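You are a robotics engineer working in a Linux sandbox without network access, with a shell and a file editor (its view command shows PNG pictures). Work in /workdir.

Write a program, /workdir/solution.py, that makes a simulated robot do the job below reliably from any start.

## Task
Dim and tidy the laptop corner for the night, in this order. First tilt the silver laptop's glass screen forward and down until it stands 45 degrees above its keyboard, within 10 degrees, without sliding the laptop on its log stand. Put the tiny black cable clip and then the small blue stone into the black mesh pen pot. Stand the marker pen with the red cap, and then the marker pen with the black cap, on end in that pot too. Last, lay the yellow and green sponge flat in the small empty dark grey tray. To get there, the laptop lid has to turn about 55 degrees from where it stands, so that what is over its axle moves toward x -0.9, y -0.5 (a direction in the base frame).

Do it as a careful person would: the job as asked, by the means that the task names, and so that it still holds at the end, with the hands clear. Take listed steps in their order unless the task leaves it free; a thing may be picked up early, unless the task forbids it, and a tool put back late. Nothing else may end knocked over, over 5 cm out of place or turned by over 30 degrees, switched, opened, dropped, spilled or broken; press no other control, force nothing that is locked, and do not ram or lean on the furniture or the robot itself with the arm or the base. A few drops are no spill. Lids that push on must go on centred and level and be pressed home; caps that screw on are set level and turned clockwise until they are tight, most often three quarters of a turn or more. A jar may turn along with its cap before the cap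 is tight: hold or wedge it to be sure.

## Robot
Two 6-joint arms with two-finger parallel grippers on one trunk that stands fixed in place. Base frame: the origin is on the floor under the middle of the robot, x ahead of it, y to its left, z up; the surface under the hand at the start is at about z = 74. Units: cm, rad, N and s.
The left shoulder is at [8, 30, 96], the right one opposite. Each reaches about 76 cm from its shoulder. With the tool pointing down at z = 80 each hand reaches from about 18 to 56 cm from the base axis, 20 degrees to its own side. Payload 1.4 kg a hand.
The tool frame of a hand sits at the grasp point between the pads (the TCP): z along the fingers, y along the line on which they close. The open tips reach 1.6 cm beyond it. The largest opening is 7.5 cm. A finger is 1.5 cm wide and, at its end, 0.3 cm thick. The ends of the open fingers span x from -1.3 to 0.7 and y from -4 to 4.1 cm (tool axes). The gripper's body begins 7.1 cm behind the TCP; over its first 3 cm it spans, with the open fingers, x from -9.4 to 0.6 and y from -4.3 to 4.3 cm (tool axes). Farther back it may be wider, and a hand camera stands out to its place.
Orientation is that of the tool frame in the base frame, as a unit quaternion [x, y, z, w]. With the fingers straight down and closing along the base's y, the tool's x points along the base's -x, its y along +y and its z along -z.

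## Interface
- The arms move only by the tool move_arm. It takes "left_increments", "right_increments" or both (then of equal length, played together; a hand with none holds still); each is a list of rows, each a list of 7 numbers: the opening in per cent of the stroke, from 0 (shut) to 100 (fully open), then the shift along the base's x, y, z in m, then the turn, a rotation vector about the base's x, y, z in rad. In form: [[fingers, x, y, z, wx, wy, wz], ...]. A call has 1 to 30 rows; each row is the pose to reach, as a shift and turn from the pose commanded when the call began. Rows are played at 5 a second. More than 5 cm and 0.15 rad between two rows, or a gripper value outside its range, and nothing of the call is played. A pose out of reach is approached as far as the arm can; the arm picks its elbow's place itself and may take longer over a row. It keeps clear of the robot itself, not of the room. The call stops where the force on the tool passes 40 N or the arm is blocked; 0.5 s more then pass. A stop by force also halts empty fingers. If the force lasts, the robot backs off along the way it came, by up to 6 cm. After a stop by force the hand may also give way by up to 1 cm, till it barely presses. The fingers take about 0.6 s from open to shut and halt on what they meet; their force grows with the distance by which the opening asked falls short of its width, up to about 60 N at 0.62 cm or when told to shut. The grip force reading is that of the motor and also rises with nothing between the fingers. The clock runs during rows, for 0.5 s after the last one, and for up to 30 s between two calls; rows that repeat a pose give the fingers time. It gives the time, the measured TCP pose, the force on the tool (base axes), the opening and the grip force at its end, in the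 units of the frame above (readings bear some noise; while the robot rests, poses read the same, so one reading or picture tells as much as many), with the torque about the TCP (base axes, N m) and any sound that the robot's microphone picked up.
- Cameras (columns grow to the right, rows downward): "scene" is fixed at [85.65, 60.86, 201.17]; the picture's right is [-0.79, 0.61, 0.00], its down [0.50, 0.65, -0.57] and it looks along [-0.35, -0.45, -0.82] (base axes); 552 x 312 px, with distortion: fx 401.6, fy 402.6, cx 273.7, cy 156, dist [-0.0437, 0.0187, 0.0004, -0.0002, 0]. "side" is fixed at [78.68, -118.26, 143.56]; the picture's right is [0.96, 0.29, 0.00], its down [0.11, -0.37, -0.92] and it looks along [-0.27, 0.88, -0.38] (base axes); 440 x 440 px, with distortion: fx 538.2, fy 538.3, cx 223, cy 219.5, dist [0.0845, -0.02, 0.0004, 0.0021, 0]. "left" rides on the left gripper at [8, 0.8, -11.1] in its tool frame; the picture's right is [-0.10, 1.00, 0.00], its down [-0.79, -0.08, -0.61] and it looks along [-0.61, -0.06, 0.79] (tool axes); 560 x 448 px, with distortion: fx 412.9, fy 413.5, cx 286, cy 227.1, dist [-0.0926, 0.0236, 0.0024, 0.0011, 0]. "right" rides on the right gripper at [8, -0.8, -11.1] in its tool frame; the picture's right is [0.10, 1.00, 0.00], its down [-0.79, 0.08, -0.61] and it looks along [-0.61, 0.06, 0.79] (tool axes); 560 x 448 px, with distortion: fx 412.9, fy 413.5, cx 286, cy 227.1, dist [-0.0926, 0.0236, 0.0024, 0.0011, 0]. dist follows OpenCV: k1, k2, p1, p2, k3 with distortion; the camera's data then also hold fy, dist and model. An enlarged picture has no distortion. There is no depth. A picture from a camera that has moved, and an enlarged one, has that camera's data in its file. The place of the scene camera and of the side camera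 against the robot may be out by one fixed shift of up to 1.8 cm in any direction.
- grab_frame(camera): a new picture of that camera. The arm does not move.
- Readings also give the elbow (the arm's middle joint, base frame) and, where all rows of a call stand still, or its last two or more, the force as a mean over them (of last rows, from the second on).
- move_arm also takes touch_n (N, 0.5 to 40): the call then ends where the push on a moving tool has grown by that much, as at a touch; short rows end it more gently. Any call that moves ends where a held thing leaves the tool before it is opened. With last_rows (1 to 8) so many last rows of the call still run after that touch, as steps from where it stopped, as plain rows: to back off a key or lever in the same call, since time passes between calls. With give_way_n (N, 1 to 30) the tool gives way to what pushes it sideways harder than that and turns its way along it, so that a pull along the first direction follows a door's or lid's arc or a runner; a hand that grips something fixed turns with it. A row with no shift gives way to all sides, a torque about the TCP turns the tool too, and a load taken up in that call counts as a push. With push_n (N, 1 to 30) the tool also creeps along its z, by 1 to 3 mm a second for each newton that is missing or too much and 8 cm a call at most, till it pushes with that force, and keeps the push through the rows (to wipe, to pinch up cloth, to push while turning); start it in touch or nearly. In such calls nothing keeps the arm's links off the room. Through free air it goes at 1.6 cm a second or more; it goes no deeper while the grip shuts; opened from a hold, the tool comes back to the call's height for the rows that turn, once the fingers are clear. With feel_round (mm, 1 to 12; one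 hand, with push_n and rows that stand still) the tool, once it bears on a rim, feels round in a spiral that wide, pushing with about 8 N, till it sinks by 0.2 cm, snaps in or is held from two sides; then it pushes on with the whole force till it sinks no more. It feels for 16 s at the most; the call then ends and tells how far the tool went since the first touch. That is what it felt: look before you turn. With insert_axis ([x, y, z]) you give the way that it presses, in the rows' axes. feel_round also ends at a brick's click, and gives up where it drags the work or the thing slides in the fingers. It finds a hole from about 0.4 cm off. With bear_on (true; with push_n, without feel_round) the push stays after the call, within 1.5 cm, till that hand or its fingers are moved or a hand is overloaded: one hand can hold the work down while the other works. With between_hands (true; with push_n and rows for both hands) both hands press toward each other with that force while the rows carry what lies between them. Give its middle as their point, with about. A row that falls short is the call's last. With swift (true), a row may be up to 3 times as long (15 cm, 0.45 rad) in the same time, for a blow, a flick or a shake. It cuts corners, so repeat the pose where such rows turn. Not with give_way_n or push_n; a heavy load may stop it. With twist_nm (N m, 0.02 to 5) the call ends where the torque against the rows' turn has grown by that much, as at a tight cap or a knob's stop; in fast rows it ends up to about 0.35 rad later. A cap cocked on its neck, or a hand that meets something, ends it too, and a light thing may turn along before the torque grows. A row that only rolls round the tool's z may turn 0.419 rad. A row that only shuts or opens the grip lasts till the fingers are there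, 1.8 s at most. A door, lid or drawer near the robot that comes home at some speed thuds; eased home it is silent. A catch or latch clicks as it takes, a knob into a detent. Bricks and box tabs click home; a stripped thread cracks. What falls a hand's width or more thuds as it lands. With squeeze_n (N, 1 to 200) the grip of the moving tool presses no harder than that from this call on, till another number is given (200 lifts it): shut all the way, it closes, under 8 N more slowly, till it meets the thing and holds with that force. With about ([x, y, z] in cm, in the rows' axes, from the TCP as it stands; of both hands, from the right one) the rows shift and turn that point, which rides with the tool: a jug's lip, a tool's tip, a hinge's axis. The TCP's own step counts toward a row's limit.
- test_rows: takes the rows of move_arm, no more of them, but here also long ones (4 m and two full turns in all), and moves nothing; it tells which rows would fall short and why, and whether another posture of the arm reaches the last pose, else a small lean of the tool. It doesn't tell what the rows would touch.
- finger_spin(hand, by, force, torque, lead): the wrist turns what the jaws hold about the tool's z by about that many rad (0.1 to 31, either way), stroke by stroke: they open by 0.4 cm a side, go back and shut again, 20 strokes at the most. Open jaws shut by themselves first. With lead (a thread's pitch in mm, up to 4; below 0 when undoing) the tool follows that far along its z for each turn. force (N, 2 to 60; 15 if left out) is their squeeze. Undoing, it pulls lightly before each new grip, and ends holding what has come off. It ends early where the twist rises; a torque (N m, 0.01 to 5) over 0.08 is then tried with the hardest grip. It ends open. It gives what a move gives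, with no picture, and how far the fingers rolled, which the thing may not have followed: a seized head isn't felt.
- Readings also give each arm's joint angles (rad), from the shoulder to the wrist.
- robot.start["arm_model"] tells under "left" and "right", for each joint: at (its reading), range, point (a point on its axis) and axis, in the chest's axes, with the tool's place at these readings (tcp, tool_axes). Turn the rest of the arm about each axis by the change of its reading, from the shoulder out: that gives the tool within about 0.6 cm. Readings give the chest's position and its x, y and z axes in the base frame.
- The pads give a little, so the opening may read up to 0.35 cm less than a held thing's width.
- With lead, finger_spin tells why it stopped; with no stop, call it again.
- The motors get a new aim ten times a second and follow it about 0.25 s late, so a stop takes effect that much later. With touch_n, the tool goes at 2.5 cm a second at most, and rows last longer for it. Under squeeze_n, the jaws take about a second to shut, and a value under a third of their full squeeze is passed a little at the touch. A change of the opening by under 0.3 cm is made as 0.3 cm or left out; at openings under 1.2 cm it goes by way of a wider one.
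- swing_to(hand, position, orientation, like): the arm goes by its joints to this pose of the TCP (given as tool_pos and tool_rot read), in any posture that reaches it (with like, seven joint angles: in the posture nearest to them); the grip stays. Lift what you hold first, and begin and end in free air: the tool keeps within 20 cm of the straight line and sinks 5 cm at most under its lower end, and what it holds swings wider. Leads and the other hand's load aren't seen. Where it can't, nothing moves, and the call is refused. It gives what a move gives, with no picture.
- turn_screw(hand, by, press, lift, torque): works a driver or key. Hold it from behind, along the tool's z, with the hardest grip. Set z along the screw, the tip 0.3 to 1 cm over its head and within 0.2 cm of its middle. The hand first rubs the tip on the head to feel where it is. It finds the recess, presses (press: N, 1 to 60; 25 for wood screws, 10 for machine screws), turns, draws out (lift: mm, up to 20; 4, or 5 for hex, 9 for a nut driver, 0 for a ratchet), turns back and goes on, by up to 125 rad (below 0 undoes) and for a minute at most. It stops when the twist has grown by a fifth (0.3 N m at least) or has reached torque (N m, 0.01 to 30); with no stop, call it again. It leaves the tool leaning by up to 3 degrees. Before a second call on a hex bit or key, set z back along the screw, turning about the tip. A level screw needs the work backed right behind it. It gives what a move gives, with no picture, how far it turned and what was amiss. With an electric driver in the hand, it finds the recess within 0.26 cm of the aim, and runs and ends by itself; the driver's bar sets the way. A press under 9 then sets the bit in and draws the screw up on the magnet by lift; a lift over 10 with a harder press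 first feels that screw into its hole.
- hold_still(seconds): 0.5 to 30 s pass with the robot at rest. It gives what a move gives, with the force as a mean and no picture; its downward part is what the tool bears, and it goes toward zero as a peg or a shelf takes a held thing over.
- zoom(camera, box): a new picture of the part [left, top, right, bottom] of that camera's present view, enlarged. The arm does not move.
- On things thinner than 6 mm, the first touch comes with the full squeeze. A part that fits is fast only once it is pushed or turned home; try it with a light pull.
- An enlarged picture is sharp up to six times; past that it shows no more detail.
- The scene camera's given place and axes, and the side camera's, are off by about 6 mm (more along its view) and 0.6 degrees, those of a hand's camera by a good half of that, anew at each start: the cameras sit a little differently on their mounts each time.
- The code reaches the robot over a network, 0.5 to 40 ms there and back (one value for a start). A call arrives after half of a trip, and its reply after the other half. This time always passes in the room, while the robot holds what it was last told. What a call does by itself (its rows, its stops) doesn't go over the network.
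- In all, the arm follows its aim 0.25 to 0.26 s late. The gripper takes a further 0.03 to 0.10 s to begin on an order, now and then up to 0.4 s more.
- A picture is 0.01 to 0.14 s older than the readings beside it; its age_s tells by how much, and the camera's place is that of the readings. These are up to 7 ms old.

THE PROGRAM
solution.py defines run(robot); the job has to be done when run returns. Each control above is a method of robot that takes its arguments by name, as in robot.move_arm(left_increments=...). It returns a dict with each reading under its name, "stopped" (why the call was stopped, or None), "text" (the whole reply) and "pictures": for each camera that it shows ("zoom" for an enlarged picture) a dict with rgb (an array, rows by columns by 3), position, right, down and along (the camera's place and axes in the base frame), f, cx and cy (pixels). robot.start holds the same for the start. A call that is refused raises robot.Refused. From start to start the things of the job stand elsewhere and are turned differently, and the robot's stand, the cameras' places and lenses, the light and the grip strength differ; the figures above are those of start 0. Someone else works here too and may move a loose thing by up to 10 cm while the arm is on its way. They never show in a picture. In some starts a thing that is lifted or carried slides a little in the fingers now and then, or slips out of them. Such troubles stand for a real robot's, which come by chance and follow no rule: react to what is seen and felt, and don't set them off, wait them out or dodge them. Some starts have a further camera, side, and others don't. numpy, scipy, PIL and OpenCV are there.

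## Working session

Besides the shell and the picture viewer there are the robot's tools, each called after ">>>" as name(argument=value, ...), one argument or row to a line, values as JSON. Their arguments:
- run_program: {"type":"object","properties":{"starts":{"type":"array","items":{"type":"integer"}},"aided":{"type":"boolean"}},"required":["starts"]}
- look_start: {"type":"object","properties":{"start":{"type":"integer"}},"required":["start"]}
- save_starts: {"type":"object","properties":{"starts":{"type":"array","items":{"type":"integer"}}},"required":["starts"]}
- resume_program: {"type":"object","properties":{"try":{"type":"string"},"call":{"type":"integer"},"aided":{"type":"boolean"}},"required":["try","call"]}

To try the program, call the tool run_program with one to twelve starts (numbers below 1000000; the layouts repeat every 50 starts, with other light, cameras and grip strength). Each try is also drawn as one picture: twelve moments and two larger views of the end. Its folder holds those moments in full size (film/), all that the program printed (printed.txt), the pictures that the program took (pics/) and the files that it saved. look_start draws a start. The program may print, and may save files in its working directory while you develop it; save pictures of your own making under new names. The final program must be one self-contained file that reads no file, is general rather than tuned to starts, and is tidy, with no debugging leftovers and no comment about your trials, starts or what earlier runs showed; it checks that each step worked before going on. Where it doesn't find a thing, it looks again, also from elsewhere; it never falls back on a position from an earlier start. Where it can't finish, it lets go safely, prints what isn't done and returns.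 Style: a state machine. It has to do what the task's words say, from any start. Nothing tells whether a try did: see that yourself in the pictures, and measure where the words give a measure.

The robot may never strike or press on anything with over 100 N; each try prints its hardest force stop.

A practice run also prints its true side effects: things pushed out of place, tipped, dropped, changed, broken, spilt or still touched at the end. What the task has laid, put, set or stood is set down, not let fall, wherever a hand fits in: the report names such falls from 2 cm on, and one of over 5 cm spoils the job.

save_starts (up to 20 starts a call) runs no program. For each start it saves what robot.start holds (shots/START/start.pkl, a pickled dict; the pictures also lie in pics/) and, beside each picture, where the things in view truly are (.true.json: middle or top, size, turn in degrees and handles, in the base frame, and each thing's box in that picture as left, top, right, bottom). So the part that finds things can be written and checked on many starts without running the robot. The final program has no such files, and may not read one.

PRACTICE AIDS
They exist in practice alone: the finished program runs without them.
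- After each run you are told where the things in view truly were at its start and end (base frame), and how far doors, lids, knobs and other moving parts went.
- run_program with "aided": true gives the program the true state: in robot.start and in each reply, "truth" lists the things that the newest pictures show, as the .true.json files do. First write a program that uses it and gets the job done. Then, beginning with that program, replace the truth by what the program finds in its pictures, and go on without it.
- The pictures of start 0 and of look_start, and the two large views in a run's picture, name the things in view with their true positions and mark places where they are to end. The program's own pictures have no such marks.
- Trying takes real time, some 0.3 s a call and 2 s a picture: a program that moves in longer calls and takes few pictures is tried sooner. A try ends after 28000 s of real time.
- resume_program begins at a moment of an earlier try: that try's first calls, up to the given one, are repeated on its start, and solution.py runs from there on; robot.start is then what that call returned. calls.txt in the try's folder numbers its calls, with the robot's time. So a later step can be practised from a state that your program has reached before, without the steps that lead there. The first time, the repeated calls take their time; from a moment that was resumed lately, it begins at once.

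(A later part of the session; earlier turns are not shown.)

```bash
cd /workdir; cat src/p1_geometry.py src/p2_arm.py
```

```text
"""Dim and tidy the laptop corner for the night.

The left hand tilts the laptop's lid. The right hand then puts the clip and the stone into the
pen pot, stands the two markers in it and lays the sponge in the tray.

Things are found by fitting their outlines in the pictures of the hand cameras. All pictures are
adjusted together with the errors of the arms' joints, so the arms calibrate themselves as they
look. A state machine (class Job) runs the steps and checks each before it goes on.

Lengths are in cm, angles in rad; a pose is a 4 x 4 matrix in the base frame.
"""
from dataclasses import dataclass, replace
from enum import Enum, auto
from functools import lru_cache
from itertools import islice, product

import cv2
import numpy as np
from scipy import fft
from scipy.optimize import least_squares
from scipy.spatial.transform import Rotation

DEG = np.pi / 180
UP = np.array([0.0, 0.0, 1.0])
DESK = 74.0


# --------------------------------------------------------------------------------- geometry

def turn(x=0.0, y=0.0, z=0.0):
    """The pose that turns by this rotation vector."""
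    pose = np.eye(4)
    pose[:3, :3] = cv2.Rodrigues(np.array([x, y, z], float))[0]
    return pose


def shift(x=0.0, y=0.0, z=0.0):
    """The pose that shifts by this vector."""
    pose = np.eye(4)
    pose[:3, 3] = x, y, z
    return pose


def apply(pose, points):
    return np.asarray(points, float) @ pose[:3, :3].T + pose[:3, 3]


def invert(pose):
    back = np.eye(4)
    back[:3, :3] = pose[:3, :3].T
    back[:3, 3] = -pose[:3, 3] @ pose[:3, :3]
    return back


def placed(pose, point, at=(0, 0, 0)):
    """The pose with the same orientation whose local point `at` lies on `point`."""
    return shift(*(point - apply(pose, at))) @ pose


def difference(start, end):
    """The shift and the rotation vector, in base axes, that lead from one pose to another."""
    rotation = Rotation.from_matrix(end[:3, :3] @ start[:3, :3].T)
    return np.r_[end[:3, 3] - start[:3, 3], rotation.as_rotvec()]


def moved(pose, step):
    """The pose after such a shift and rotation vector."""
    return placed(turn(*step[3:]) @ pose, pose[:3, 3] + step[:3])


def wrapped(angle, period=2 * np.pi):
    return (angle + period / 2) % period - period / 2


def toward(heading):
    return np.array([np.cos(heading), np.sin(heading), 0.0])


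def derivative(pose_of, values):
    """How a pose shifts and turns with each of the values that it depends on (6 x n)."""
    pose, step = pose_of(values), 1e-3
    columns = [difference(pose, pose_of(values + step * unit)) for unit in np.eye(len(values))]
    return np.array(columns).T / step


def pointing(heading, tilt=0.0, roll=0.0):
    """Fingers down, then tilted toward a heading, then rolled about their own direction."""
    return turn(z=heading) @ turn(y=np.pi - tilt) @ turn(z=roll)


def slab(length, width, radius, bottom, top, x=0.0, steps=4):
    """The corner points of a box with rounded upright edges."""
    ring = [(x + sx * (length / 2 - radius) + radius * np.cos(angle),
             sy * (width / 2 - radius) + radius * np.sin(angle))
            for quarter, (sx, sy) in enumerate(((1, 1), (-1, 1), (-1, -1), (1, -1)))
            for angle in (quarter + np.linspace(0, 1, steps)) * np.pi / 2]
    return np.array([(*point, z) for z in (bottom, top) for point in ring])


def disc(radius, bottom, top):
    return slab(2 * radius, 2 * radius, radius, bottom, top, steps=8)


def ring(radius, count, height=0.0):
    """Evenly spread points on a level circle."""
    angles = np.linspace(0, 2 * np.pi, count, endpoint=False)
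    return np.c_[radius * np.cos(angles), radius * np.sin(angles), np.full(count, height)]


def rod(start, end, radius, height):
    """Points round both ends of a cylinder that lies along x."""
    angles = np.linspace(0, 2 * np.pi, 16, endpoint=False)
    return np.array([(x, radius * np.cos(a), height + radius * np.sin(a))
                     for x in (start, end) for a in angles])


# ------------------------------------------------------------------------------------- arms

UPPER_ARM, FOREARM, WRIST, ELBOW_BEND = 26.4, 25.22, 7.39, 0.2402
WRIST_TO_TCP = np.array([4.36, 0.0, 16.65])
JOINT_LOW = np.array([-2.5, -1.45, 0.36, -1.49, -1.49, -2.03])
JOINT_HIGH = np.array([2.5, 2.0, 2.95, 1.49, 1.49, 2.03])
STROKE = 7.5
TOUCH = 18.0                         # N; the joints' friction alone reads nearly as much
TIP = 1.6
# Sections through a finger in tool axes: z, x of its hollow edge, thickness. Its straight edge
# lies at FINGER_EDGE.
FINGER = ((TIP, -0.75, 0.3), (0.5, -1.7, 0.6), (-1.5, -3.4, 1.0), (-3.5, -5.5, 1.6),
          (-4.6, -7.2, 2.0), (-5.4, -9.7, 2.4), (-7.1, -9.7, 2.5))
FINGER_EDGE = 0.7

# How far an arm may be expected to differ from its readings.
JOINT_OFFSET = np.array([0.6, 0.6, 0.6, 2.5, 2.5, 2.5]) * DEG
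JOINT_SAG = np.array([0.0, 0.005, 0.008, 0.03, 0.03, 0.0]) * DEG      # per cm of the hand's lever
JOINT_PLAY = 0.15 * DEG
BASE_SHIFT, MOUNT_TURN, MOUNT_SHIFT = 0.5, 0.4 * DEG, 0.4
ARM_ERRORS = 21


@lru_cache(maxsize=None)
def hand_spheres(width, sign):
    """Spheres (x, y, z, radius) in tool axes that fill the fingers, the gripper's body and its camera."""
    heights, edges, thicknesses = np.array(FINGER[::-1]).T
    spheres = []
    for z in (1.35, 0.6, -0.3, -1.3, -2.5, -3.8, -5.0, -6.3):
        edge, radius = np.interp(z, heights, edges), np.interp(z, heights, thicknesses) / 2
        across = np.linspace(edge + radius, FINGER_EDGE - radius, int((FINGER_EDGE - edge) / 1.8) + 2)
        spheres += [(x, side * (width / 2 + radius), z, radius) for x in across for side in (-1, 1)]
    spheres += [(x, y, -8.6, 1.7) for x in (-8, -5.6, -3.2, -0.8) for y in (-3, 0, 3)]
    spheres += [(-WRIST_TO_TCP[0], 0, z, 3.6) for z in (-12, -15)]
    spheres += [(x, -0.8 * sign, -12.6, 1.2) for x in (0, 2.5, 5)] + [(8.3, -0.8 * sign, -12.9, 2.1)]
    return np.array(spheres)


class Setback(Exception):
    """A step did not go as planned; the state machine decides what to do about it."""


class Obstructed(Setback):
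    """A move was stopped by a force."""


class Arm:
    """One arm: its kinematics, corrected by the errors found so far, and its moves."""

    def __init__(self, robot, side):
        self.robot, self.side = robot, side
        self.sign = 1 if side == "right" else -1
        self.base = np.array([6.0, -30.0 * self.sign, 96.0])
        self.errors = np.zeros(ARM_ERRORS)
        self.opening = STROKE
        self.read(robot.start)
        self.home = self.joints
        self.home_place = self.nominal(self.home)[:3, 3]
        picture = robot.start["pictures"][side]
        camera = shift(*picture["position"])
        axes = np.array([picture["right"], picture["down"], picture["along"]]).T
        camera[:3, :3] = Rotation.from_matrix(axes).as_matrix()
        self.mount = invert(self.nominal(self.home)) @ camera
        self.lens = np.array([[picture["f"], 0, picture["cx"]],
                              [0, picture.get("fy", picture["f"]), picture["cy"]], [0, 0, 1]])
        self.picture_size = picture["rgb"].shape[:2]
        self.mount_leeway = MOUNT_SHIFT
        self.base_shift = np.zeros(3)
        self.desk_colour = np.array([140.0, 138.0, 128.0])

    def read(self, reply):
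        angles = reply[self.side + "_joint angles"]
        self.joints = np.array([self.sign * angles[0], angles[1], angles[3], angles[4],
                                self.sign * (angles[5] - np.pi / 2), self.sign * angles[6]])
        self.width = reply[self.side + "_width"]
        self.time = reply["time"]

    def links(self, joints):
        """The frames of the six joints by the drawing, from the shoulder out."""
        pan = shift(*self.base) @ turn(z=joints[0])
        shoulder = pan @ shift(x=2.0) @ turn(y=joints[1])
        elbow = shoulder @ shift(z=UPPER_ARM) @ turn(y=joints[2] - ELBOW_BEND)
        pitch = elbow @ shift(z=FOREARM) @ turn(y=joints[3] + ELBOW_BEND)
        yaw = pitch @ shift(z=WRIST) @ turn(x=joints[4])
        return pan, shoulder, elbow, pitch, yaw, yaw @ turn(z=joints[5])

    def nominal(self, joints):
        """The tool's pose by the drawing, as the robot reads it."""
        return self.links(joints)[-1] @ shift(*WRIST_TO_TCP)

    def slack(self, joints, errors):
        """By how much the joints truly differ from their readings."""
        links = self.links(joints)
        hand = apply(links[-1], (0, 0, 8))
        levers = np.zeros(6)
        for index, axis in ((1, 1), (2, 1), (3, 1), (4, 0)):
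            (ax, ay), (dx, dy) = links[index][:2, axis], hand[:2] - links[index][:2, 3]
            levers[index] = ay * dx - ax * dy
        return JOINT_OFFSET * errors[:6] + JOINT_SAG * levers * errors[6:12]

    def drift(self, errors):
        """The shift of the whole arm; its readings are about right in the home pose."""
        home = self.nominal(self.home + self.slack(self.home, errors))[:3, 3]
        return self.home_place - home + BASE_SHIFT * errors[12:15]

    def calibrate(self, errors):
        self.errors, self.base_shift = errors, self.drift(errors)

    def tool(self, joints=None, play=0.0, errors=None):
        """The tool's true pose at these readings (the present ones if none are given)."""
        joints = self.joints if joints is None else joints
        drift = self.base_shift if errors is None else self.drift(errors)
        slack = self.slack(joints, self.errors if errors is None else errors)
        return shift(*drift) @ self.nominal(joints + slack + JOINT_PLAY * play)

    def camera_mount(self, errors=None):
        """The camera's true pose in tool axes."""
        errors = self.errors if errors is None else errors
        return shift(*self.mount_leeway * errors[18:21]) @ turn(*MOUNT_TURN * errors[15:18]) @ self.mount

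    def solve(self, pose):
        """The readings at which the tool truly has this pose, or None if it is out of reach."""
        wrist = apply(pose, -WRIST_TO_TCP) - self.base - self.base_shift
        pan = np.arctan2(wrist[1], wrist[0])
        axes = turn(z=-pan) @ pose
        pitch = np.arctan2(axes[0, 2], axes[2, 2]) % (2 * np.pi)
        out = np.hypot(wrist[0], wrist[1]) - 2.0 - WRIST * np.sin(pitch)
        high = wrist[2] - WRIST * np.cos(pitch)
        cosine = (out ** 2 + high ** 2 - UPPER_ARM ** 2 - FOREARM ** 2) / (2 * UPPER_ARM * FOREARM)
        if abs(cosine) > 1:
            return None
        bend = np.arccos(cosine)
        lift = np.arctan2(out, high) - np.arctan2(FOREARM * np.sin(bend), UPPER_ARM + FOREARM * cosine)
        joints = np.array([pan, lift, bend + ELBOW_BEND, pitch - lift - bend - ELBOW_BEND,
                           -np.arcsin(np.clip(axes[1, 2], -1, 1)), np.arctan2(axes[1, 0], axes[1, 1])])
        if np.any(joints < JOINT_LOW - 0.15) or np.any(joints > JOINT_HIGH + 0.15):
            return None
        joints = joints - self.slack(joints, self.errors)
        return joints if np.all(joints > JOINT_LOW) and np.all(joints < JOINT_HIGH) else None

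    def skin(self, joints, width):
        """Spheres (x, y, z, radius) that fill the hand, from the fingertips back, and the forearm."""
        links = self.links(joints + self.slack(joints, self.errors))
        hand = hand_spheres(round(width, 1), self.sign)
        tool = links[-1] @ shift(*WRIST_TO_TCP)
        elbow, wrist = links[2][:3, 3], links[3][:3, 3]
        forearm = [links[4][:3, 3], *np.linspace(wrist, elbow, 6)]
        return np.r_[np.c_[apply(tool, hand[:, :3]) + self.base_shift, hand[:, 3]],
                     np.c_[forearm + self.base_shift, np.full(len(forearm), 4.0)]]

    def straight(self, start, end):
        """The joint path of a straight move between two poses, or None if it is out of reach."""
        step = difference(start, end)
        count = int(max(np.linalg.norm(step[:3]) / 2.5, np.linalg.norm(step[3:]) / 0.1)) + 1
        path = [self.solve(moved(start, step * k / count)) for k in range(1, count + 1)]
        return None if any(joints is None for joints in path) else path

    def subdivide(self, start, path, pace):
        """The joint path in steps that move the tool by no more than `pace` each."""
        steps = []
        for end in path:
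            probes = [self.nominal(start + t * (end - start)) for t in np.linspace(0, 1, 5)]
            moves = np.array([difference(a, b) for a, b in zip(probes, probes[1:])]) * 4
            count = int(max(np.linalg.norm(moves[:, :3], axis=1).max() / pace,
                            np.linalg.norm(moves[:, 3:], axis=1).max() / 0.12, np.abs(end - start).max() / 0.12)) + 1
            steps += [start + (end - start) * k / count for k in range(1, count + 1)]
            start = end
        return steps

    def play(self, poses, **options):
        """One call of move_arm through these poses of the drawing."""
        here = self.nominal(self.joints)
        rows = [[100 * self.opening / STROKE, *difference(here, pose) * [.01, .01, .01, 1, 1, 1]]
                for pose in poses]
        reply = self.robot.move_arm(**{self.side + "_increments": np.array(rows).tolist()}, **options)
        self.read(reply)
        if reply["stopped"]:
            raise (Obstructed if "force" in reply["stopped"] else Setback)(reply["stopped"])

    def follow(self, path, pace=3.5, **options):
        """Moves along a joint path, eases into its end and waits there till the arm has stopped swinging."""
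        while path:
            steps = self.subdivide(self.joints, path, pace)
            steps, path = steps[:27], steps[27:]
            eased = 0.3 * ([self.joints] + steps)[-2] + 0.7 * steps[-1]
            self.play([self.nominal(joints) for joints in (*steps[:-1], eased, *[steps[-1]] * 3)], **options)

    def slide(self, pose, within=None, pace=2.5, **options):
        """Moves the tool straight to a pose and, if asked, corrects it till it is within so many cm."""
        for _ in range(4 if within else 1):
            path = self.straight(self.tool(), pose)
            if path is None:
                raise Setback("a pose is out of reach")
            self.follow(path, pace, **options)
            if within and np.linalg.norm(self.tool()[:3, 3] - pose[:3, 3]) < within:
                return

    def lower(self, pose, within=0.3, pace=1.2):
        """Slides gently to a pose and tells by how much it fell short. Where something is in the way,
        it takes back the strain that the soft joints have built up."""
        strain, short = np.zeros(6), np.inf
        for _ in range(4):
            try:
                self.slide(pose, pace=pace, touch_n=TOUCH)
                strain += difference(self.tool(), pose)
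            except Obstructed:
                strain[:] = 0
            before, short = short, np.linalg.norm(self.tool()[:3, 3] - pose[:3, 3])
            if short < within or short > max(0.6, before - 0.2):
                break
        if short > 0.6:
            self.slide(moved(self.tool(), -0.7 * strain))
        return short

    def descend(self, poses, within=0.2):
        """Lowers through these poses, each of which corrects the error at the one before, and tells by how
        much it fell short of the last."""
        if all(self.lower(pose, within=0.9, pace=1.6) < 0.9 for pose in poses[:-1]):
            return self.lower(poses[-1], within)
        return max(1.0, np.linalg.norm(self.tool()[:3, 3] - poses[-1][:3, 3]))

    def grip(self, opening, **options):
        self.opening = float(np.clip(opening, 0, STROKE))
        self.play([self.nominal(self.joints)] * 4, **options)
```

```bash
cd /workdir; cat src/p3_vision.py
```

```text
# ----------------------------------------------------------------------------------- things

@dataclass(frozen=True, eq=False)
class Part:
    """A convex part of a thing."""
    points: np.ndarray
    colour: str = None               # the map that shows its inside ...
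    cue: str = "light"               # ... and the one that rises across its outline
    say: float = 1.0                 # its weight in the thing's match


@dataclass(frozen=True, eq=False)
class Kind:
    """What a thing looks like, in its own axes; its plainest part comes first."""
    name: str
    parts: tuple
    size: tuple
    yaws: int = 1                    # how many directions are tried in a search ...
    period: float = np.pi            # ... over this angle, after which it looks the same

    @property
    def points(self):
        return np.vstack([part.points for part in self.parts])


MARKER_AXIS, MARKER_END, MARKER_RADIUS = 0.9, 6.72, 0.95
POT_RADIUS, POT_WALL, POT_FLOOR, POT_RIM, POT_HEIGHT = 4.05, 0.22, 0.4, 9.15, 9.8
TRAY_FLOOR, TRAY_INSIDE = 0.3, (12.0, 7.6)
LID_LENGTH, LID_WIDTH, HINGE_HEIGHT = 22.2, 33.0, 84.7
SCREEN_BOTTOM, SCREEN_TOP, SCREEN_WIDTH = 2.0, 21.6, 32.1
PAGE_BOTTOM, PAGE_TOP = 2.6, 19.9                         # the white page on the screen
BARREL = rod(-6.03, 1.92, 0.84, MARKER_AXIS)


def marker_kind(name, colour):
    """A marker lies along x with its cap ahead; a plug of the cap's colour ends its white barrel."""
    parts = (Part(rod(1.95, 6.66, MARKER_RADIUS, MARKER_AXIS), colour, "blue light"),
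             Part(rod(-MARKER_END, -6.03, 0.8, MARKER_AXIS), colour, "blue light", say=0.3),
             Part(BARREL, cue="tone", say=0.7))
    return Kind(name, parts, (13.5, 1.9, 1.85), yaws=48, period=2 * np.pi)


CLIP = Kind("cable clip", (Part(slab(2.1, 1.5, 0.3, 0.2, 1.05, x=0.05), "black"),
                           Part(slab(0.45, 1.36, 0.2, 1.05, 2.1, x=0.8), say=0.5)),
            (2.2, 1.6, 2.3), yaws=12, period=2 * np.pi)
PEBBLE = np.r_[slab(3.3, 2.6, 1.25, 0.5, 1.6), slab(2.7, 2.0, 0.95, 0.05, 2.2)]
STONE = Kind("blue stone", (Part(PEBBLE, "blue", "red light"),), (3.4, 2.8, 2.4), yaws=6)
RED_MARKER = marker_kind("marker with the red cap", "red")
BLACK_MARKER = marker_kind("marker with the black cap", "black")
MARKERS = (RED_MARKER, BLACK_MARKER)
SPONGE = Kind("sponge", (Part(slab(9.5, 6.5, 0.8, 0.1, 3.0), "sponge", "blue light"),), (9.5, 6.5, 3.2), yaws=12)
TRAY = Kind("tray", (Part(slab(12.9, 8.4, 0.75, 0.1, 1.4), "grey"),), (12.9, 8.4, 1.5), yaws=18)
POT = Kind("pen pot", (Part(disc(POT_RADIUS, 0.0, 0.9), "mesh"), Part(disc(POT_RADIUS, POT_RIM, POT_HEIGHT), "mesh")),
           (8.1, 8.1, POT_HEIGHT))
# The lid's axes: x from the hinge to the top edge, y along the hinge, z out of its back.
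SCREEN = np.array(list(product((SCREEN_BOTTOM, SCREEN_TOP), (-SCREEN_WIDTH / 2, SCREEN_WIDTH / 2), (0.0,))))
LID = Kind("laptop lid", (Part(SCREEN, "glow", "gloom"),), (LID_LENGTH, LID_WIDTH, 0.5))
DESK_KINDS = (POT, SPONGE, TRAY, RED_MARKER, BLACK_MARKER, STONE, CLIP)

# How far the five numbers of a thing's state may be from where they were first thought to be.
ON_DESK = np.array([30.0, 30.0, 0.03, 1.0, 1e-3])
ON_STAND = np.array([30.0, 30.0, 0.3, 1.0, 1.0])


def thing_pose(state):
    """A thing's pose from its x, y, z, its yaw and the angle by which its x axis is raised."""
    return shift(*state[:3]) @ turn(z=state[3]) @ turn(y=-state[4])


@dataclass(eq=False)
class Thing:
    """A thing at one place. When it has moved, a new Thing takes over."""
    kind: Kind
    state: np.ndarray
    cue: str = None                  # what shows its outline where it does not lie on the bare desk

    def __post_init__(self):
        self.state = np.array(self.state, float)
        self.leeway = ON_STAND if self.kind is LID else ON_DESK
        self.expected = np.r_[self.state[:2], HINGE_HEIGHT if self.kind is LID else DESK, self.state[3:]]

    @property
    def pose(self):
        return thing_pose(self.state)

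    @property
    def motion(self):
        """How it shifts and turns with each number of its state (6 x 5)."""
        motion = np.eye(6, 5)
        motion[3:, 3:] = np.c_[UP, toward(self.state[3] - np.pi / 2)]
        return motion

    def copy(self):
        return replace(self)

    def distance(self, other):
        return np.linalg.norm(self.state[:2] - other.state[:2])

    def resembles(self, other):
        """Whether this may be the other, seen by a camera whose place is only roughly known."""
        turned = wrapped(self.state[3] - other.state[3], self.kind.period)
        return self.distance(other) < 6 and (abs(turned) < 0.4 or self.kind is STONE)

    def covers(self, point, margin):
        return np.all(np.abs(apply(invert(self.pose), point)[:2]) < np.array(self.kind.size[:2]) / 2 + margin)


@dataclass
class Outline:
    """Points of a thing, in its axes, with the edges that a picture shows for them."""
    points: np.ndarray
    normals: np.ndarray
    pixels: np.ndarray
    parts: np.ndarray                # the part that each point belongs to
    tried: np.ndarray                # for each part, how many points were in view
    shown: float                     # the share of the whole outline that is in view


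# --------------------------------------------------------------------------------- pictures

CELL = 0.3
MAP_X, MAP_Y = np.meshgrid(12 + CELL * np.arange(216), -66 + CELL * np.arange(270))
EDGE_NOISE = 2.0


def cells_at(points):
    return (points[:, :2] - [MAP_X[0, 0], MAP_Y[0, 0]]) / CELL


def ramp(values, low, high):
    return np.clip((np.float32(values) - low) / (high - low), 0, 1)


def sample(image, pixels, outside=0):
    """The image's values at these pixels (an array of any shape that ends in column, row)."""
    flat = np.clip(pixels.reshape(len(pixels), -1, 2), -9, 9999).astype(np.float32)
    values = cv2.remap(image, flat[..., 0], flat[..., 1], cv2.INTER_LINEAR, borderValue=outside)
    return values.reshape(pixels.shape[:-1] + image.shape[2:])


def slope(image):
    smooth = cv2.GaussianBlur(image, (0, 0), 1.2)
    return np.dstack([cv2.Sobel(smooth, -1, *order) / 8 for order in ((1, 0), (0, 1))])


def hull(pixels):
    return cv2.convexHull(np.clip(pixels, -5000, 5000).astype(np.float32))


def round_brush(radius):
    return cv2.getStructuringElement(cv2.MORPH_ELLIPSE, (2 * radius + 1,) * 2)


def project(lens, camera, points):
    local = apply(invert(camera), points)
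    return local[..., :2] / np.maximum(local[..., 2:], 1.0) * lens.diagonal()[:2] + lens[:2, 2]


def along_hull(points, pixels):
    """Evenly spread points on the outline of a convex part, and the outline's normals there."""
    start = cv2.convexHull(pixels.astype(np.float32), returnPoints=False)[:, 0]
    end = np.roll(start, -1)
    sides = pixels[end] - pixels[start]
    lengths = np.linalg.norm(sides, axis=1) + 1e-6
    way = np.r_[0, np.cumsum(lengths)]
    count = int(np.clip(way[-1] / 6, 14, 100))
    spots = (np.arange(count) + 0.5) * way[-1] / count
    side = np.searchsorted(way, spots) - 1
    share = ((spots - way[side]) / lengths[side])[:, None]
    normals = sides[side, ::-1] * [1, -1] / lengths[side, None]
    return points[start[side]] * (1 - share) + points[end[side]] * share, normals


def silhouette(arm, camera, parts, margin):
    """The pixels that these convex parts cover, with a margin."""
    mask = np.zeros(arm.picture_size, np.uint8)
    for part in parts:
        cv2.fillConvexPoly(mask, hull(project(arm.lens, camera, part)).astype(np.int32), 1)
    return cv2.dilate(mask, round_brush(margin)).astype(np.float32)


def hand_mask(arm, width, load=()):
    """The pixels that the hand and its load (convex parts in tool axes) may hide."""
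    parts = [[(x, side * (width / 2 + y), z) for z, edge, thick in pair
              for x in (edge, FINGER_EDGE) for y in (0, thick)]
             for side in (-1, 1) for pair in zip(FINGER, FINGER[1:])]
    parts.append(list(product((-9.7, FINGER_EDGE), (-6, 6), (-5.9, -8))))
    mask = silhouette(arm, arm.camera_mount(), (*parts, *load), int(6 + 30 * arm.mount_leeway))
    mask[:3] = mask[-3:] = mask[:, :3] = mask[:, -3:] = 1
    return mask


class View:
    """A picture of a hand's camera, with its colours taken relative to the desk's."""

    def __init__(self, arm, picture, load=()):
        self.arm, self.joints, self.width, self.load = arm, arm.joints, arm.width, load
        self.play = np.zeros(6)
        self.outlines = {}
        self.maps = {}
        self.reset()
        rgb = cv2.undistort(picture["rgb"], arm.lens, np.array(picture.get("dist", np.zeros(5)), float))
        self.rgb = cv2.GaussianBlur(rgb, (0, 0), 1.0)
        self.desk_colour = arm.desk_colour = self.find_desk_colour()

    def reset(self):
        """Takes the camera's place and the hidden pixels from the arm's present calibration."""
        values = np.r_[self.arm.errors, self.play]
        self.camera, self.motion = self.locate(values), derivative(self.locate, values)
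        self.hidden = hand_mask(self.arm, self.width, self.load)

    def locate(self, values):
        errors, play = values[:ARM_ERRORS], values[ARM_ERRORS:]
        return self.arm.tool(self.joints, play, errors) @ self.arm.camera_mount(errors)

    def hide(self, points):
        self.hidden = np.maximum(self.hidden, silhouette(self.arm, self.camera, [points], 5))

    def project(self, points):
        return project(self.arm.lens, self.camera, points)

    def rays(self, pixels):
        return np.c_[pixels, np.ones(len(pixels))] @ np.linalg.inv(self.arm.lens).T @ self.camera[:3, :3].T

    def find_desk_colour(self):
        rows, columns = 4 * np.array(np.nonzero(self.hidden[::4, ::4] == 0))
        rays = self.rays(np.c_[columns, rows])
        spots = self.camera[:3, 3] + rays * (DESK - self.camera[2, 3]) / np.minimum(rays[:, 2:], -0.01)
        on_desk = (spots[:, 0] > 18) & (spots[:, 0] < 64) & (np.abs(spots[:, 1] + 25) < 32)
        if on_desk.sum() < 1500:
            return self.arm.desk_colour
        colours = self.rgb[rows[on_desk], columns[on_desk]].astype(float)
        brightness = colours[:, 2]
        return np.median(colours[brightness >= 0.8 * np.percentile(brightness, 80)], axis=0) + 1

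    def map(self, name):
        """For each pixel, from 0 to 1, how well it has the named colour or quality."""
        if name not in self.maps:
            red, green, blue = cv2.split((self.rgb / self.desk_colour + 0.02).astype(np.float32))
            neutral = ramp(green / blue, 1.45, 1.25) * ramp(red / green, 1.6, 1.35)
            recipes = {
                "light": lambda: (red + green + blue) / 3,
                "red light": lambda: red,
                "blue light": lambda: blue,
                "gloom": lambda: ramp(self.rgb[..., 2], 150, 0),
                "glow": lambda: ramp(self.rgb.min(axis=2), 170, 220),
                "tone": lambda: np.log(self.rgb.astype(np.float32) + 12),
                "slope": lambda: slope(np.log(red + green + blue + 0.1)),
                "red": lambda: ramp(red / green, 1.4, 1.9) * ramp(green / blue, 1.6, 1.3) * ramp(red, .2, .35),
                "sponge": lambda: ramp(green / blue, 1.15, 1.35) * ramp(red / green, 1.55, 1.35) * ramp(blue, .6, .45),
                "no sponge": lambda: 1 - self.map("sponge"),
                "white": lambda: ramp(blue, .4, .6),
                "blueness": lambda: np.log(cv2.blur(blue, (5, 5)) / cv2.blur(red, (5, 5))),
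                "grey": lambda: ramp(np.maximum(red, green), .68, .5) * neutral,
                "black": lambda: ramp(np.maximum(red, green), .55, .35) * neutral,
                "mesh": lambda: ramp(cv2.blur(green, (7, 7)), .8, .6),
                "blue": lambda: ramp(green, .65, .45) * ramp(blue / red, 1.0, 1.25),
                "desk": lambda: ramp(blue, .42, .58) * ramp(blue, 1.5, 1.3) * ramp(red / blue, 1.6, 1.35),
            }
            self.maps[name] = recipes[name]()
        return self.maps[name]

    def outline(self, thing, reach):
        """Looks for an edge within `reach` pixels of each of many points round a thing."""
        pose, parts = thing.pose, thing.kind.parts
        projected = [self.project(apply(pose, part.points)) for part in parts]
        hulls = [hull(pixels) for pixels in projected]
        pieces, tried, total = [], np.zeros(len(parts)), 0
        for index, part in enumerate(parts):
            points, normals = along_hull(part.points, projected[index])
            pixels = self.project(apply(pose, points))
            bare = np.array([all(cv2.pointPolygonTest(other, pixel, True) < 1.5
                                 for other in hulls[:index] + hulls[index + 1:]) for pixel in pixels.tolist()])
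            offsets, found, in_view = self.edges(thing.cue or part.cue, pixels, normals, reach)
            found, in_view = found & bare, in_view & bare
            pieces.append((points[found], normals[found], (pixels + offsets[:, None] * normals)[found],
                           np.full(found.sum(), index)))
            tried[index], total = in_view.sum(), total + bare.sum()
        return Outline(*map(np.concatenate, zip(*pieces)), tried, tried.sum() / max(total, 1))

    def edges(self, cue, pixels, normals, reach):
        """Along each normal: where the cue rises most, whether that is an edge, whether in view."""
        across = np.arange(-reach - 3, reach + 3.1, 0.5)
        along = np.arange(-2, 3)[:, None] * (normals[:, ::-1] * [1, -1])[:, None, None]
        grid = pixels[:, None, None] + across[:, None, None] * normals[:, None, None] + along
        profile = sample(self.map(cue), grid).mean(axis=2)
        hidden = sample(self.hidden, grid, outside=1).max(axis=2) > 0
        middle, each = len(across) // 2, np.arange(len(pixels))
        shown = ~hidden[:, middle - 6:middle + 7].any(axis=1)
        inner, outer, across = profile[:, :-8], profile[:, 8:], across[4:-4]
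        if cue == "tone":
            rise = np.linalg.norm(outer - inner, axis=2)
        else:
            rise = (outer - inner) * (inner < 0.55) / (profile.max(axis=1, keepdims=True) + 0.1)
        rise = rise * ~(hidden[:, :-8] | hidden[:, 8:])
        best = np.argmax(rise * (1 - 0.5 * (across / (reach + 1)) ** 2), axis=1)
        inside = np.clip(best, 1, len(across) - 2)
        before, peak, after = (rise[each, inside + k] for k in (-1, 0, 1))
        fraction = np.clip(0.5 * (before - after) / np.minimum(before - 2 * peak + after, -1e-6), -1, 1)
        return across[inside] + 0.5 * fraction, (peak > 0.12) & (best == inside) & shown, shown

    def misfit(self, outline, thing):
        """How many pixels each point lies off its edge, and how that grows with the thing's state
        and as the camera shifts and turns."""
        points = apply(thing.pose, outline.points)
        local = apply(invert(self.camera), points)
        scaled = outline.normals * self.arm.lens.diagonal()[:2]
        rate = np.c_[scaled, -(scaled * local[:, :2]).sum(axis=1) / local[:, 2]] / local[:, 2:]
        rate = rate @ self.camera[:3, :3].T
        errors = ((self.project(points) - outline.pixels) * outline.normals).sum(axis=1)
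        return (errors, np.c_[rate, np.cross(points - thing.state[:3], rate)] @ thing.motion,
                -np.c_[rate, np.cross(points - self.camera[:3, 3], rate)])

    def rim_bands(self, place, offsets):
        """For a pot at each offset from a place: how many short arcs of its rim show as a plain band
        between two edges, and how many are in view."""
        rings = place + np.array([ring(radius, 120, z) for radius in (POT_RADIUS, POT_RADIUS - POT_WALL)
                                  for z in (POT_RIM, POT_HEIGHT)])
        pixels = self.project(rings)
        normals = np.gradient(pixels.mean(axis=0), axis=0)[:, ::-1] * [1, -1]
        normals /= np.linalg.norm(normals, axis=1, keepdims=True) + 1e-6
        order = (pixels * normals).sum(axis=2).argsort(axis=0)
        at = self.project(rings[order[[0, -1]], np.arange(120)] + offsets[:, None, None])
        arcs = (len(offsets), 2, -1, 5)
        shown = (sample(self.hidden, at, outside=1) == 0).reshape(arcs).all(axis=(1, 3))
        rise = (sample(self.map("slope"), at) * normals).sum(axis=3).reshape(arcs).mean(axis=3)
        band = sample(self.map("light"), at.mean(axis=1)).reshape(len(offsets), -1, 5)
        plain = ramp(band.max(axis=2), 0.8, 0.5) * ramp(band.std(axis=2), 0.08, 0.03)
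        return (np.tanh(np.abs(rise) / 0.04).prod(axis=1) * plain * shown).sum(axis=1), shown.sum(axis=1)

    def colours(self, thing, part):
        """How well points inside a thing's part, where they are in view, have its colour."""
        pixels = self.project(apply(thing.pose, part.points))
        inner = pixels.mean(axis=0) + np.array([.2, .45, .7])[:, None, None] * (pixels - pixels.mean(axis=0))
        return sample(self.map(part.colour), inner)[sample(self.hidden, inner, outside=1) == 0]

    def sees(self, thing):
        """The share of a thing's corners that lie in the clear part of the picture."""
        corners = apply(thing.pose, thing.kind.points)
        return np.mean(sample(self.hidden, self.project(corners), outside=1) == 0)


def weights(errors, scale):
    """Weights that give little say to edges which lie far off."""
    return 1 / (1 + (errors / scale) ** 2) / EDGE_NOISE ** 2


def refine(thing, views, reaches, leeway):
    """Moves a thing, within a leeway round where it is, till its outline fits these pictures."""
    start = thing.state.copy()
    for reach in reaches:
        outlines = [view.outline(thing, reach) for view in views]
        for _ in range(3):
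            matrix, pull = np.diag(leeway ** -2.0), (thing.state - start) / leeway ** 2
            for view, outline in zip(views, outlines):
                errors, rows, _ = view.misfit(outline, thing)
                weighted = rows.T * weights(errors, max(reach / 3, 1))
                matrix, pull = matrix + weighted @ rows, pull + weighted @ errors
            thing.state -= np.linalg.solve(matrix, pull)
    return thing


def match(thing, views):
    """From 0 to 1, how well these pictures bear out a thing's edges and colour."""
    count = len(thing.kind.parts)
    support, tried, shown = np.zeros(count), np.zeros(count), 0.0
    for view in views:
        outline = view.outline(thing, 4)
        scale = view.arm.lens[0, 0] / np.linalg.norm(thing.state[:3] - view.camera[:3, 3])
        near = np.exp(-(view.misfit(outline, thing)[0] / max(0.15 * scale, 2.2)) ** 4)
        support += np.bincount(outline.parts, near, count)
        tried += outline.tried
        shown += outline.shown
    say = np.minimum(tried, 8) * [part.say for part in thing.kind.parts]
    edges = (support / np.maximum(tried, 1)) @ say / max(say.sum(), 1) * min(1.0, shown + 0.45)
    if not any(part.colour for part in thing.kind.parts):
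        return edges
    coloured = [part for part, count in zip(thing.kind.parts, tried) if part.colour and count >= 6]
    colours = [view.colours(thing, part) for view in views for part in coloured[:1]]
    return edges * min(1.0, np.concatenate(colours + [[0.0]]).mean() / 0.6)


def fit_rim(pot, views, span, lift=0.0):
    """Moves the pot, by up to `span` sideways and `lift` up or down, to where these pictures show its
    rim best, and tells from 0 to 1 how well they show it there."""
    for step in (0.16, 0.05):
        level, upright = (step * np.arange(-round(limit / step), round(limit / step) + 1) for limit in (span, lift))
        offsets = np.array(list(product(level, level, upright)))
        bands, shown = np.sum([view.rim_bands(pot.state[:3], offsets) for view in views], axis=0)
        quality = bands / (0.8 * shown + 2)
        pot.state[:3] += offsets[quality.argmax()]
        span, lift = 0.2, min(lift, 0.15)
    return quality.max()


def fit(thing, views, leeway):
    """Moves a thing to where these pictures show it, near where it is, and tells how well they show it."""
    if thing.kind is POT:
        return fit_rim(thing, views, 1.8, min(2 * leeway[2], 0.8))
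    return match(refine(thing, views, (12, 7, 4), leeway), views)


def from_above(views, colour, height):
    """For each view, a colour laid on a level plane in the cells of the desk's map, and where it shows."""
    cells = np.dstack([MAP_X, MAP_Y, np.full(MAP_X.shape, height)])
    pixels = [view.project(cells) for view in views]
    return (np.array([sample(view.map(colour), at) for view, at in zip(views, pixels)]),
            np.array([1 - sample(view.hidden, at, outside=1) for view, at in zip(views, pixels)]))


def evidence(views, colour, height):
    """For each cell of the map, from -1 to 1, whether the views agree that it has this colour."""
    values, shown = from_above(views, colour, height)
    return ((2 * values - 1) * shown).sum(axis=0) / np.maximum(shown.sum(axis=0), 1)


@lru_cache(maxsize=None)
def footprint(kind, yaw):
    """The spectrum of a filter that gives 1 where a thing lies on the map with bare desk round it."""
    middle = np.array(MAP_X.shape[::-1]) // 2
    kernel = np.zeros(MAP_X.shape, np.float32)
    for part, weight in zip(kind.parts, (0.7, 0.3) if kind in MARKERS else (1.0,)):
        inside = np.zeros(kernel.shape, np.uint8)
        corners = hull(apply(turn(z=yaw), part.points)[:, :2] / CELL + middle)
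        cv2.fillConvexPoly(inside, (corners * 16).astype(np.int32), 1, shift=4)
        distance = cv2.distanceTransform(1 - inside, cv2.DIST_L2, 3) * CELL
        around = (distance > 0.5) & (distance < 1.3)
        kernel += weight * (inside / inside.sum() - around / around.sum()) / 2
    return fft.rfft2(fft.ifftshift(kernel)).conj()


def search(kind, views, most=5):
    """The places on the desk where these pictures may show a thing, as (match, Thing), the best first."""
    body = kind.parts[0]
    levels = (0.5, 4.5, 8.5) if kind is POT else (body.points[:, 2].mean(),)
    seen = fft.rfft2(np.min([evidence(views, body.colour, DESK + level) for level in levels], axis=0))
    yaws = np.arange(kind.yaws) * kind.period / kind.yaws
    scores = np.array([fft.irfft2(seen * footprint(kind, yaw)) for yaw in yaws])
    best, finds = scores.max(axis=0), []
    for _ in range(most):
        cell = np.unravel_index(best.argmax(), best.shape)
        if best[cell] < 0.3:
            break
        best[np.hypot(MAP_X - MAP_X[cell], MAP_Y - MAP_Y[cell]) < 0.6 * kind.size[1] + 1] = 0
        yaw = yaws[scores[:, cell[0], cell[1]].argmax()]
        seeds = [Thing(kind, (MAP_X[cell], MAP_Y[cell], DESK, yaw + extra, 0))
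                 for extra in np.arange(0, kind.period - 0.1, np.pi / 2 if kind is CLIP else np.pi)]
        useful = sorted(views, key=lambda view: -view.sees(seeds[0]))[:5]
        leeway = np.array([1.0, 1.0, 0.6 if len(views) == 1 else 0.1, 0.4, 1e-3])
        options = [(fit(seed, useful, leeway), seed) for seed in seeds]
        finds.append(max(options, key=lambda option: option[0]))
    return sorted(finds, key=lambda find: -find[0])


def search_lid(view):
    """The lid whose lit screen fits this picture best, as (match, Thing), or (0, None)."""
    lit = ((view.map("glow") > 0.5) & (view.hidden == 0)).astype(np.uint8)
    border = cv2.dilate(view.hidden, round_brush(3))
    middle = np.array([PAGE_TOP + PAGE_BOTTOM, 0]) / 2
    half = np.array([PAGE_TOP - PAGE_BOTTOM, SCREEN_WIDTH]) / 2
    finds = [(0.0, None)]
    for contour in cv2.findContours(lit, cv2.RETR_EXTERNAL, cv2.CHAIN_APPROX_NONE)[0]:
        area, pixels = cv2.contourArea(contour), contour[::4, 0].astype(float)
        rays = view.rays(pixels[sample(border, pixels) == 0])
        if area < 4000 or len(rays) < 30:
            continue

        def off_the_page(state):
            back = invert(thing_pose(state))
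            eye, slant = apply(back, view.camera[:3, 3]), rays @ back[:3, :3].T
            depth = -eye[2] / slant[:, 2]
            outside = (np.abs(eye[:2] + depth[:, None] * slant[:, :2] - middle) - half).max(axis=1)
            return np.r_[outside * 50 / np.abs(depth), 3 * (state[2] - HINGE_HEIGHT)]

        ray = view.rays(pixels.mean(axis=0)[None])[0]
        centre = view.camera[:3, 3] + ray * view.arm.lens[0, 0] * np.sqrt(3 * half.prod() / area)
        for angle, slant in product((50 * DEG, 100 * DEG), (-0.5, 0.0, 0.5)):
            yaw = np.arctan2(-ray[1], -ray[0]) % (2 * np.pi) + slant
            hinge = centre - middle[0] * np.cos(angle) * toward(yaw)
            state = least_squares(off_the_page, (*hinge[:2], HINGE_HEIGHT, yaw, angle),
                                  loss="soft_l1", f_scale=0.3, max_nfev=40).x
            if 0.2 < state[4] < 2.3 and abs(state[2] - HINGE_HEIGHT) < 3:
                state[3] %= 2 * np.pi
                lid = refine(Thing(LID, state), [view], (12, 7, 4), np.array([3, 3, 1.5, 0.2, 0.2]))
                finds.append((match(lid, [view]), lid))
    return max(finds, key=lambda find: find[0])


def search_pot_floor(views, pot, stone_is_in):
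    """Where the clip and the stone show on the pot's floor, as seen from its middle."""
    spots = np.array([spot for spot in product(np.arange(-2.6, 2.7, 0.2), repeat=2) if np.hypot(*spot) < 2.7])
    patch = np.r_[disc(1.0, 0, 0)[:32:4], disc(0.5, 0, 0)[:32:4]]

    def relative(colour, radius, height):
        points = pot.state[:3] + np.c_[spots, np.full(len(spots), POT_FLOOR + height)][:, None] + radius * patch
        values = [sample(view.map(colour), view.project(points)).mean(axis=1) for view in views]
        return np.mean(values, axis=0)

    found, light = {}, relative("light", 0.7, 0.7)
    if stone_is_in:
        blueness = relative("blueness", 1.1, 1.4)
        if blueness.max() - np.percentile(blueness, 25) > 0.1:
            found[STONE] = spots[blueness.argmax()]
    clear = np.linalg.norm(spots - found.get(STONE, 99), axis=1) > 2.2
    if light[clear].min() < 0.85 * np.median(light):
        found[CLIP] = spots[clear][light[clear].argmin()]
    return found


def search_standing(kind, foot_end, views, pot):
    """How well these pictures show a marker that stands in the pot, and points along its axis."""
    feet = np.array([foot for foot in product(*[np.arange(-3, 3.1, 0.5)] * 2, (0, 1.2, 2.4)) if np.hypot(*foot[:2]) < 3.1])
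    feet = feet + POT_FLOOR * UP
    rests = np.r_[ring(2.9, 36, POT_HEIGHT), ring(1.9, 12, POT_HEIGHT), ring(0.8, 5, POT_HEIGHT)]
    axes = (rests - feet[:, None]).reshape(-1, 1, 3)
    axes /= np.linalg.norm(axes, axis=2, keepdims=True)
    along = np.linspace(0.4, 2 * MARKER_END - 0.4, 18)
    points = pot.state[:3] + np.repeat(feet, len(rests), axis=0)[:, None] + along[:, None] * axes
    coloured = np.abs(foot_end * (MARKER_END - along) + 2) > 4
    total, seen = 0, 0
    for view in views:
        across = np.cross(axes, points[:, :1] - view.camera[:3, 3])
        across /= np.linalg.norm(across, axis=2, keepdims=True)
        pixels = [view.project(points + offset * across) for offset in (-0.5, 0.5, -1.25, 1.25)]
        inside = [np.where(coloured, sample(view.map(kind.parts[0].colour), at), sample(view.map("white"), at))
                  for at in pixels[:2]]
        tones = [sample(view.map("tone"), at) for at in pixels]
        steps = [np.tanh(np.linalg.norm(tones[side] - tones[side + 2], axis=2) / 0.5) for side in (0, 1)]
        shown = sample(view.hidden, pixels[0], outside=1) == 0
        total += (np.minimum(*inside) * (steps[0] + steps[1]) / 2 * shown).sum(axis=1)
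        seen += shown.sum(axis=1)
    quality = total / np.maximum(seen, 0.6 * len(along) * len(views))
    return quality.max(), points[quality.argmax()]


def find_fingertips(views):
    """Corrects a camera's place on its hand by where these pictures show the open fingers' tips."""
    arm = views[0].arm
    brightest = np.sort([view.map("light") for view in views], axis=0)[-2]
    tips = np.array([(FINGER_EDGE, side * (views[0].width / 2 + 0.23), TIP) for side in (-1, 1)])
    seen = []
    for guess in project(arm.lens, arm.mount, tips).astype(int):
        left, top = guess - 50
        _, labels = cv2.connectedComponents((brightest[top:top + 100, left:left + 100] < 0.6).astype(np.uint8))
        rows, columns = np.nonzero(labels == np.bincount(labels[-1], labels[-1] > 0).argmax())
        if not 5 < rows.min() < 90 or columns[rows < rows.min() + 10].std() > 5:
            return
        seen.append((left + columns[rows < rows.min() + 3].mean(), top + rows.min() - 0.5))
    offset = least_squares(lambda by: (project(arm.lens, shift(*by) @ arm.mount, tips) - seen).ravel(),
                           np.zeros(3)).x
    if np.linalg.norm(offset) < 2:
        arm.mount, arm.mount_leeway = shift(*offset) @ arm.mount, 0.1
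        for view in views:
            view.reset()
```

```bash
cd /workdir; cat src/p4_scene.py
```

```text
# ------------------------------------------------------------------------------------ scene

SURE = 0.55                          # the match from which a thing counts as seen
NEARBY = np.array([1.0, 1.0, 0.1, 0.3, 1e-3])


class Scene:
    """What all the pictures tell together: where the things are and how the arms err."""

    def __init__(self, arms):
        self.arms = arms
        self.views = []
        self.things = {}
        self.lying = {}                  # where the clip and the stone lie, from the pot's middle
        self.standing = {}               # points along the markers in the pot, from its middle
        self.blocked = []                # spots at which a marker did not reach the pot's floor
        self.failures = []               # tool poses in which something went wrong
        self.bare = MAP_X < 23           # the cells of the map in which the desk has been seen
        self.clutter = np.full(MAP_X.shape, 99.0, np.float32)

    def attach(self, thing, view, sighting):
        """Counts the edges round a sighting in one picture as those of this thing."""
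        view.outlines[thing] = view.outline(sighting, 3)

    def adjust(self, scales=(6, 3, 2)):
        """Fits the arms' errors, each picture's joint play and all things to all edges seen."""
        views = [view for view in self.views if view.outlines]
        things = list(dict.fromkeys(thing for view in views for thing in view.outlines))
        sizes = [ARM_ERRORS] * len(self.arms) + [6] * len(views) + [5] * len(things)
        slots = dict(zip([*self.arms, *views, *things], np.split(np.arange(sum(sizes)), np.cumsum(sizes))))
        stiffness = np.concatenate([np.ones(sum(sizes) - 5 * len(things))] + [t.leeway ** -2.0 for t in things])
        for scale in scales:
            strain = np.concatenate([arm.errors for arm in self.arms] + [view.play for view in views]
                                    + [thing.state - thing.expected for thing in things])
            matrix, pull = np.diag(stiffness), stiffness * strain
            for view in views:
                for thing, outline in view.outlines.items():
                    errors, by_state, by_camera = view.misfit(outline, thing)
                    rows = np.c_[by_camera @ view.motion, by_state]
                    slot = np.r_[slots[view.arm], slots[view], slots[thing]]
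                    weighted = rows.T * weights(errors, scale)
                    matrix[np.ix_(slot, slot)] += weighted @ rows
                    pull[slot] += weighted @ errors
            step = -np.linalg.solve(matrix, pull)
            for arm in self.arms:
                arm.calibrate(arm.errors + step[slots[arm]])
            for thing in things:
                thing.state += step[slots[thing]]
            for view in views:
                view.play += step[slots[view]]
            for view in self.views:
                view.camera = view.locate(np.r_[view.arm.errors, view.play])

    def survey(self, views):
        """Calibrates an arm on the plainest things in its pictures, then finds all things in them."""
        find_fingertips(views)
        self.views += views
        for kind in (SPONGE, TRAY, POT, RED_MARKER, STONE):
            finds = [(view, sighting) for view in views
                     for quality, sighting in search(kind, [view], most=2) if quality > SURE]
            groups = [[(view, other) for view, other in finds if sighting.resembles(other)] for _, sighting in finds]
            group = max(groups, key=len, default=[])
            if len(group) > 1:
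                thing = group[0][1].copy()
                for view, sighting in group:
                    sighting.state[3] = thing.state[3] + wrapped(sighting.state[3] - thing.state[3], kind.period)
                    self.attach(thing, view, sighting)
        self.adjust((200, 60, 20, 8, 4, 2, 2))
        for view in views:
            view.outlines.clear()
        self.map_clutter(views)
        for kind in DESK_KINDS:
            self.find(kind, views)
        self.adjust()
        self.map_clutter(views)

    def renew(self, kinds, views):
        """Finds these things anew, wherever they are now; returns those that the pictures do not show."""
        earlier = {kind: self.things.pop(kind) for kind in kinds if kind in self.things}
        self.map_clutter(views)
        missing = {kind for kind in DESK_KINDS if kind in kinds and self.find(kind, views) is None}
        self.things = {**earlier, **self.things}
        self.adjust()
        self.map_clutter(views)
        return missing

    def observe(self, view):
        """Adds a picture; returns the things that it shows about where they were."""
        self.views.append(view)
        sightings = {kind: self.confirm(kind, view) for kind in DESK_KINDS}
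        self.adjust((4, 2))
        return sightings

    def find(self, kind, views):
        """Searches these pictures for a thing, and takes note of it where it is found."""
        others = [thing for other, thing in self.things.items() if other not in (kind, LID)]
        for quality, thing in search(kind, views):
            on_desk = self.from_clutter(thing.state[None, :3])[0] > -kind.size[1] / 2 - 1.2
            if quality > SURE and on_desk and not any(other.covers(thing.state[:3], 0.3) for other in others):
                self.things[kind] = thing
                for view in views:
                    self.confirm(kind, view)
                return thing
        return None

    def confirm(self, kind, view):
        """The thing as this picture shows it, if it shows it about where it was."""
        thing = self.things.get(kind)
        if thing is None or view.sees(thing) < 0.25:
            return None
        sighting = thing.copy()
        seen = fit(sighting, [view], NEARBY) > SURE * (0.6 if kind in MARKERS else 0.9)
        if seen:
            if sighting.distance(thing) > 1.0:
                thing = self.things[kind] = sighting.copy()
            if thing.cue is None:
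                self.attach(thing, view, sighting)
        if kind is POT and (seen or view.sees(thing) < 0.6):
            view.hide(apply(thing.pose, kind.points))
        return sighting if seen else None

    def find_lid(self, view):
        """The lid as this picture shows it, or None."""
        quality, sighting = search_lid(view)
        if quality < SURE:
            return None
        self.views.append(view)
        self.attach(self.things.setdefault(LID, sighting.copy()), view, sighting)
        self.adjust((100, 30, 10, 4, 2))
        return sighting

    def measure_lid(self, view):
        """The lid's angle in this picture, or None."""
        seeds = [Thing(LID, np.r_[self.things[LID].state[:4], angle]) for angle in np.arange(15, 115, 5) * DEG]
        fits = [refine(seed, [view], (14, 7, 4), np.array([0.7, 0.7, 0.7, 0.03, 0.1])) for seed in seeds]
        lid = max(fits, key=lambda fit: match(fit, [view]))
        if match(lid, [view]) < SURE:
            return None
        self.things[LID].state[4] = lid.state[4]
        return lid.state[4]

    def map_clutter(self, views):
        """Finds, for each cell, how far it is from anything that is neither bare desk nor a known thing."""
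        values, shown = from_above(views, "desk", DESK)
        known = np.zeros(MAP_X.shape, np.uint8)
        for kind, thing in self.things.items():
            if kind is not LID:
                corners = apply(thing.pose, slab(*kind.size[:2], 0.5, 0, 0))[:, :2]
                cv2.fillConvexPoly(known, hull(cells_at(corners)).astype(np.int32), 1)
        self.bare |= ((values * shown).max(axis=0) > 0.5) | (cv2.dilate(known, round_brush(7)) > 0)
        bare = cv2.morphologyEx(self.bare.astype(np.uint8), cv2.MORPH_CLOSE, round_brush(3))
        _, labels = cv2.connectedComponents(cv2.morphologyEx(bare, cv2.MORPH_OPEN, round_brush(4)))
        free = (labels == labels[0, 0]).astype(np.uint8)
        self.clutter = CELL * (cv2.distanceTransform(free, cv2.DIST_L2, 3)
                               - cv2.distanceTransform(1 - free, cv2.DIST_L2, 3))

    def from_clutter(self, points):
        """How far these points are from clutter, as seen from above; below 0 within it."""
        return sample(self.clutter, np.clip(cells_at(points), 0, np.array(MAP_X.shape[::-1]) - 1))
```

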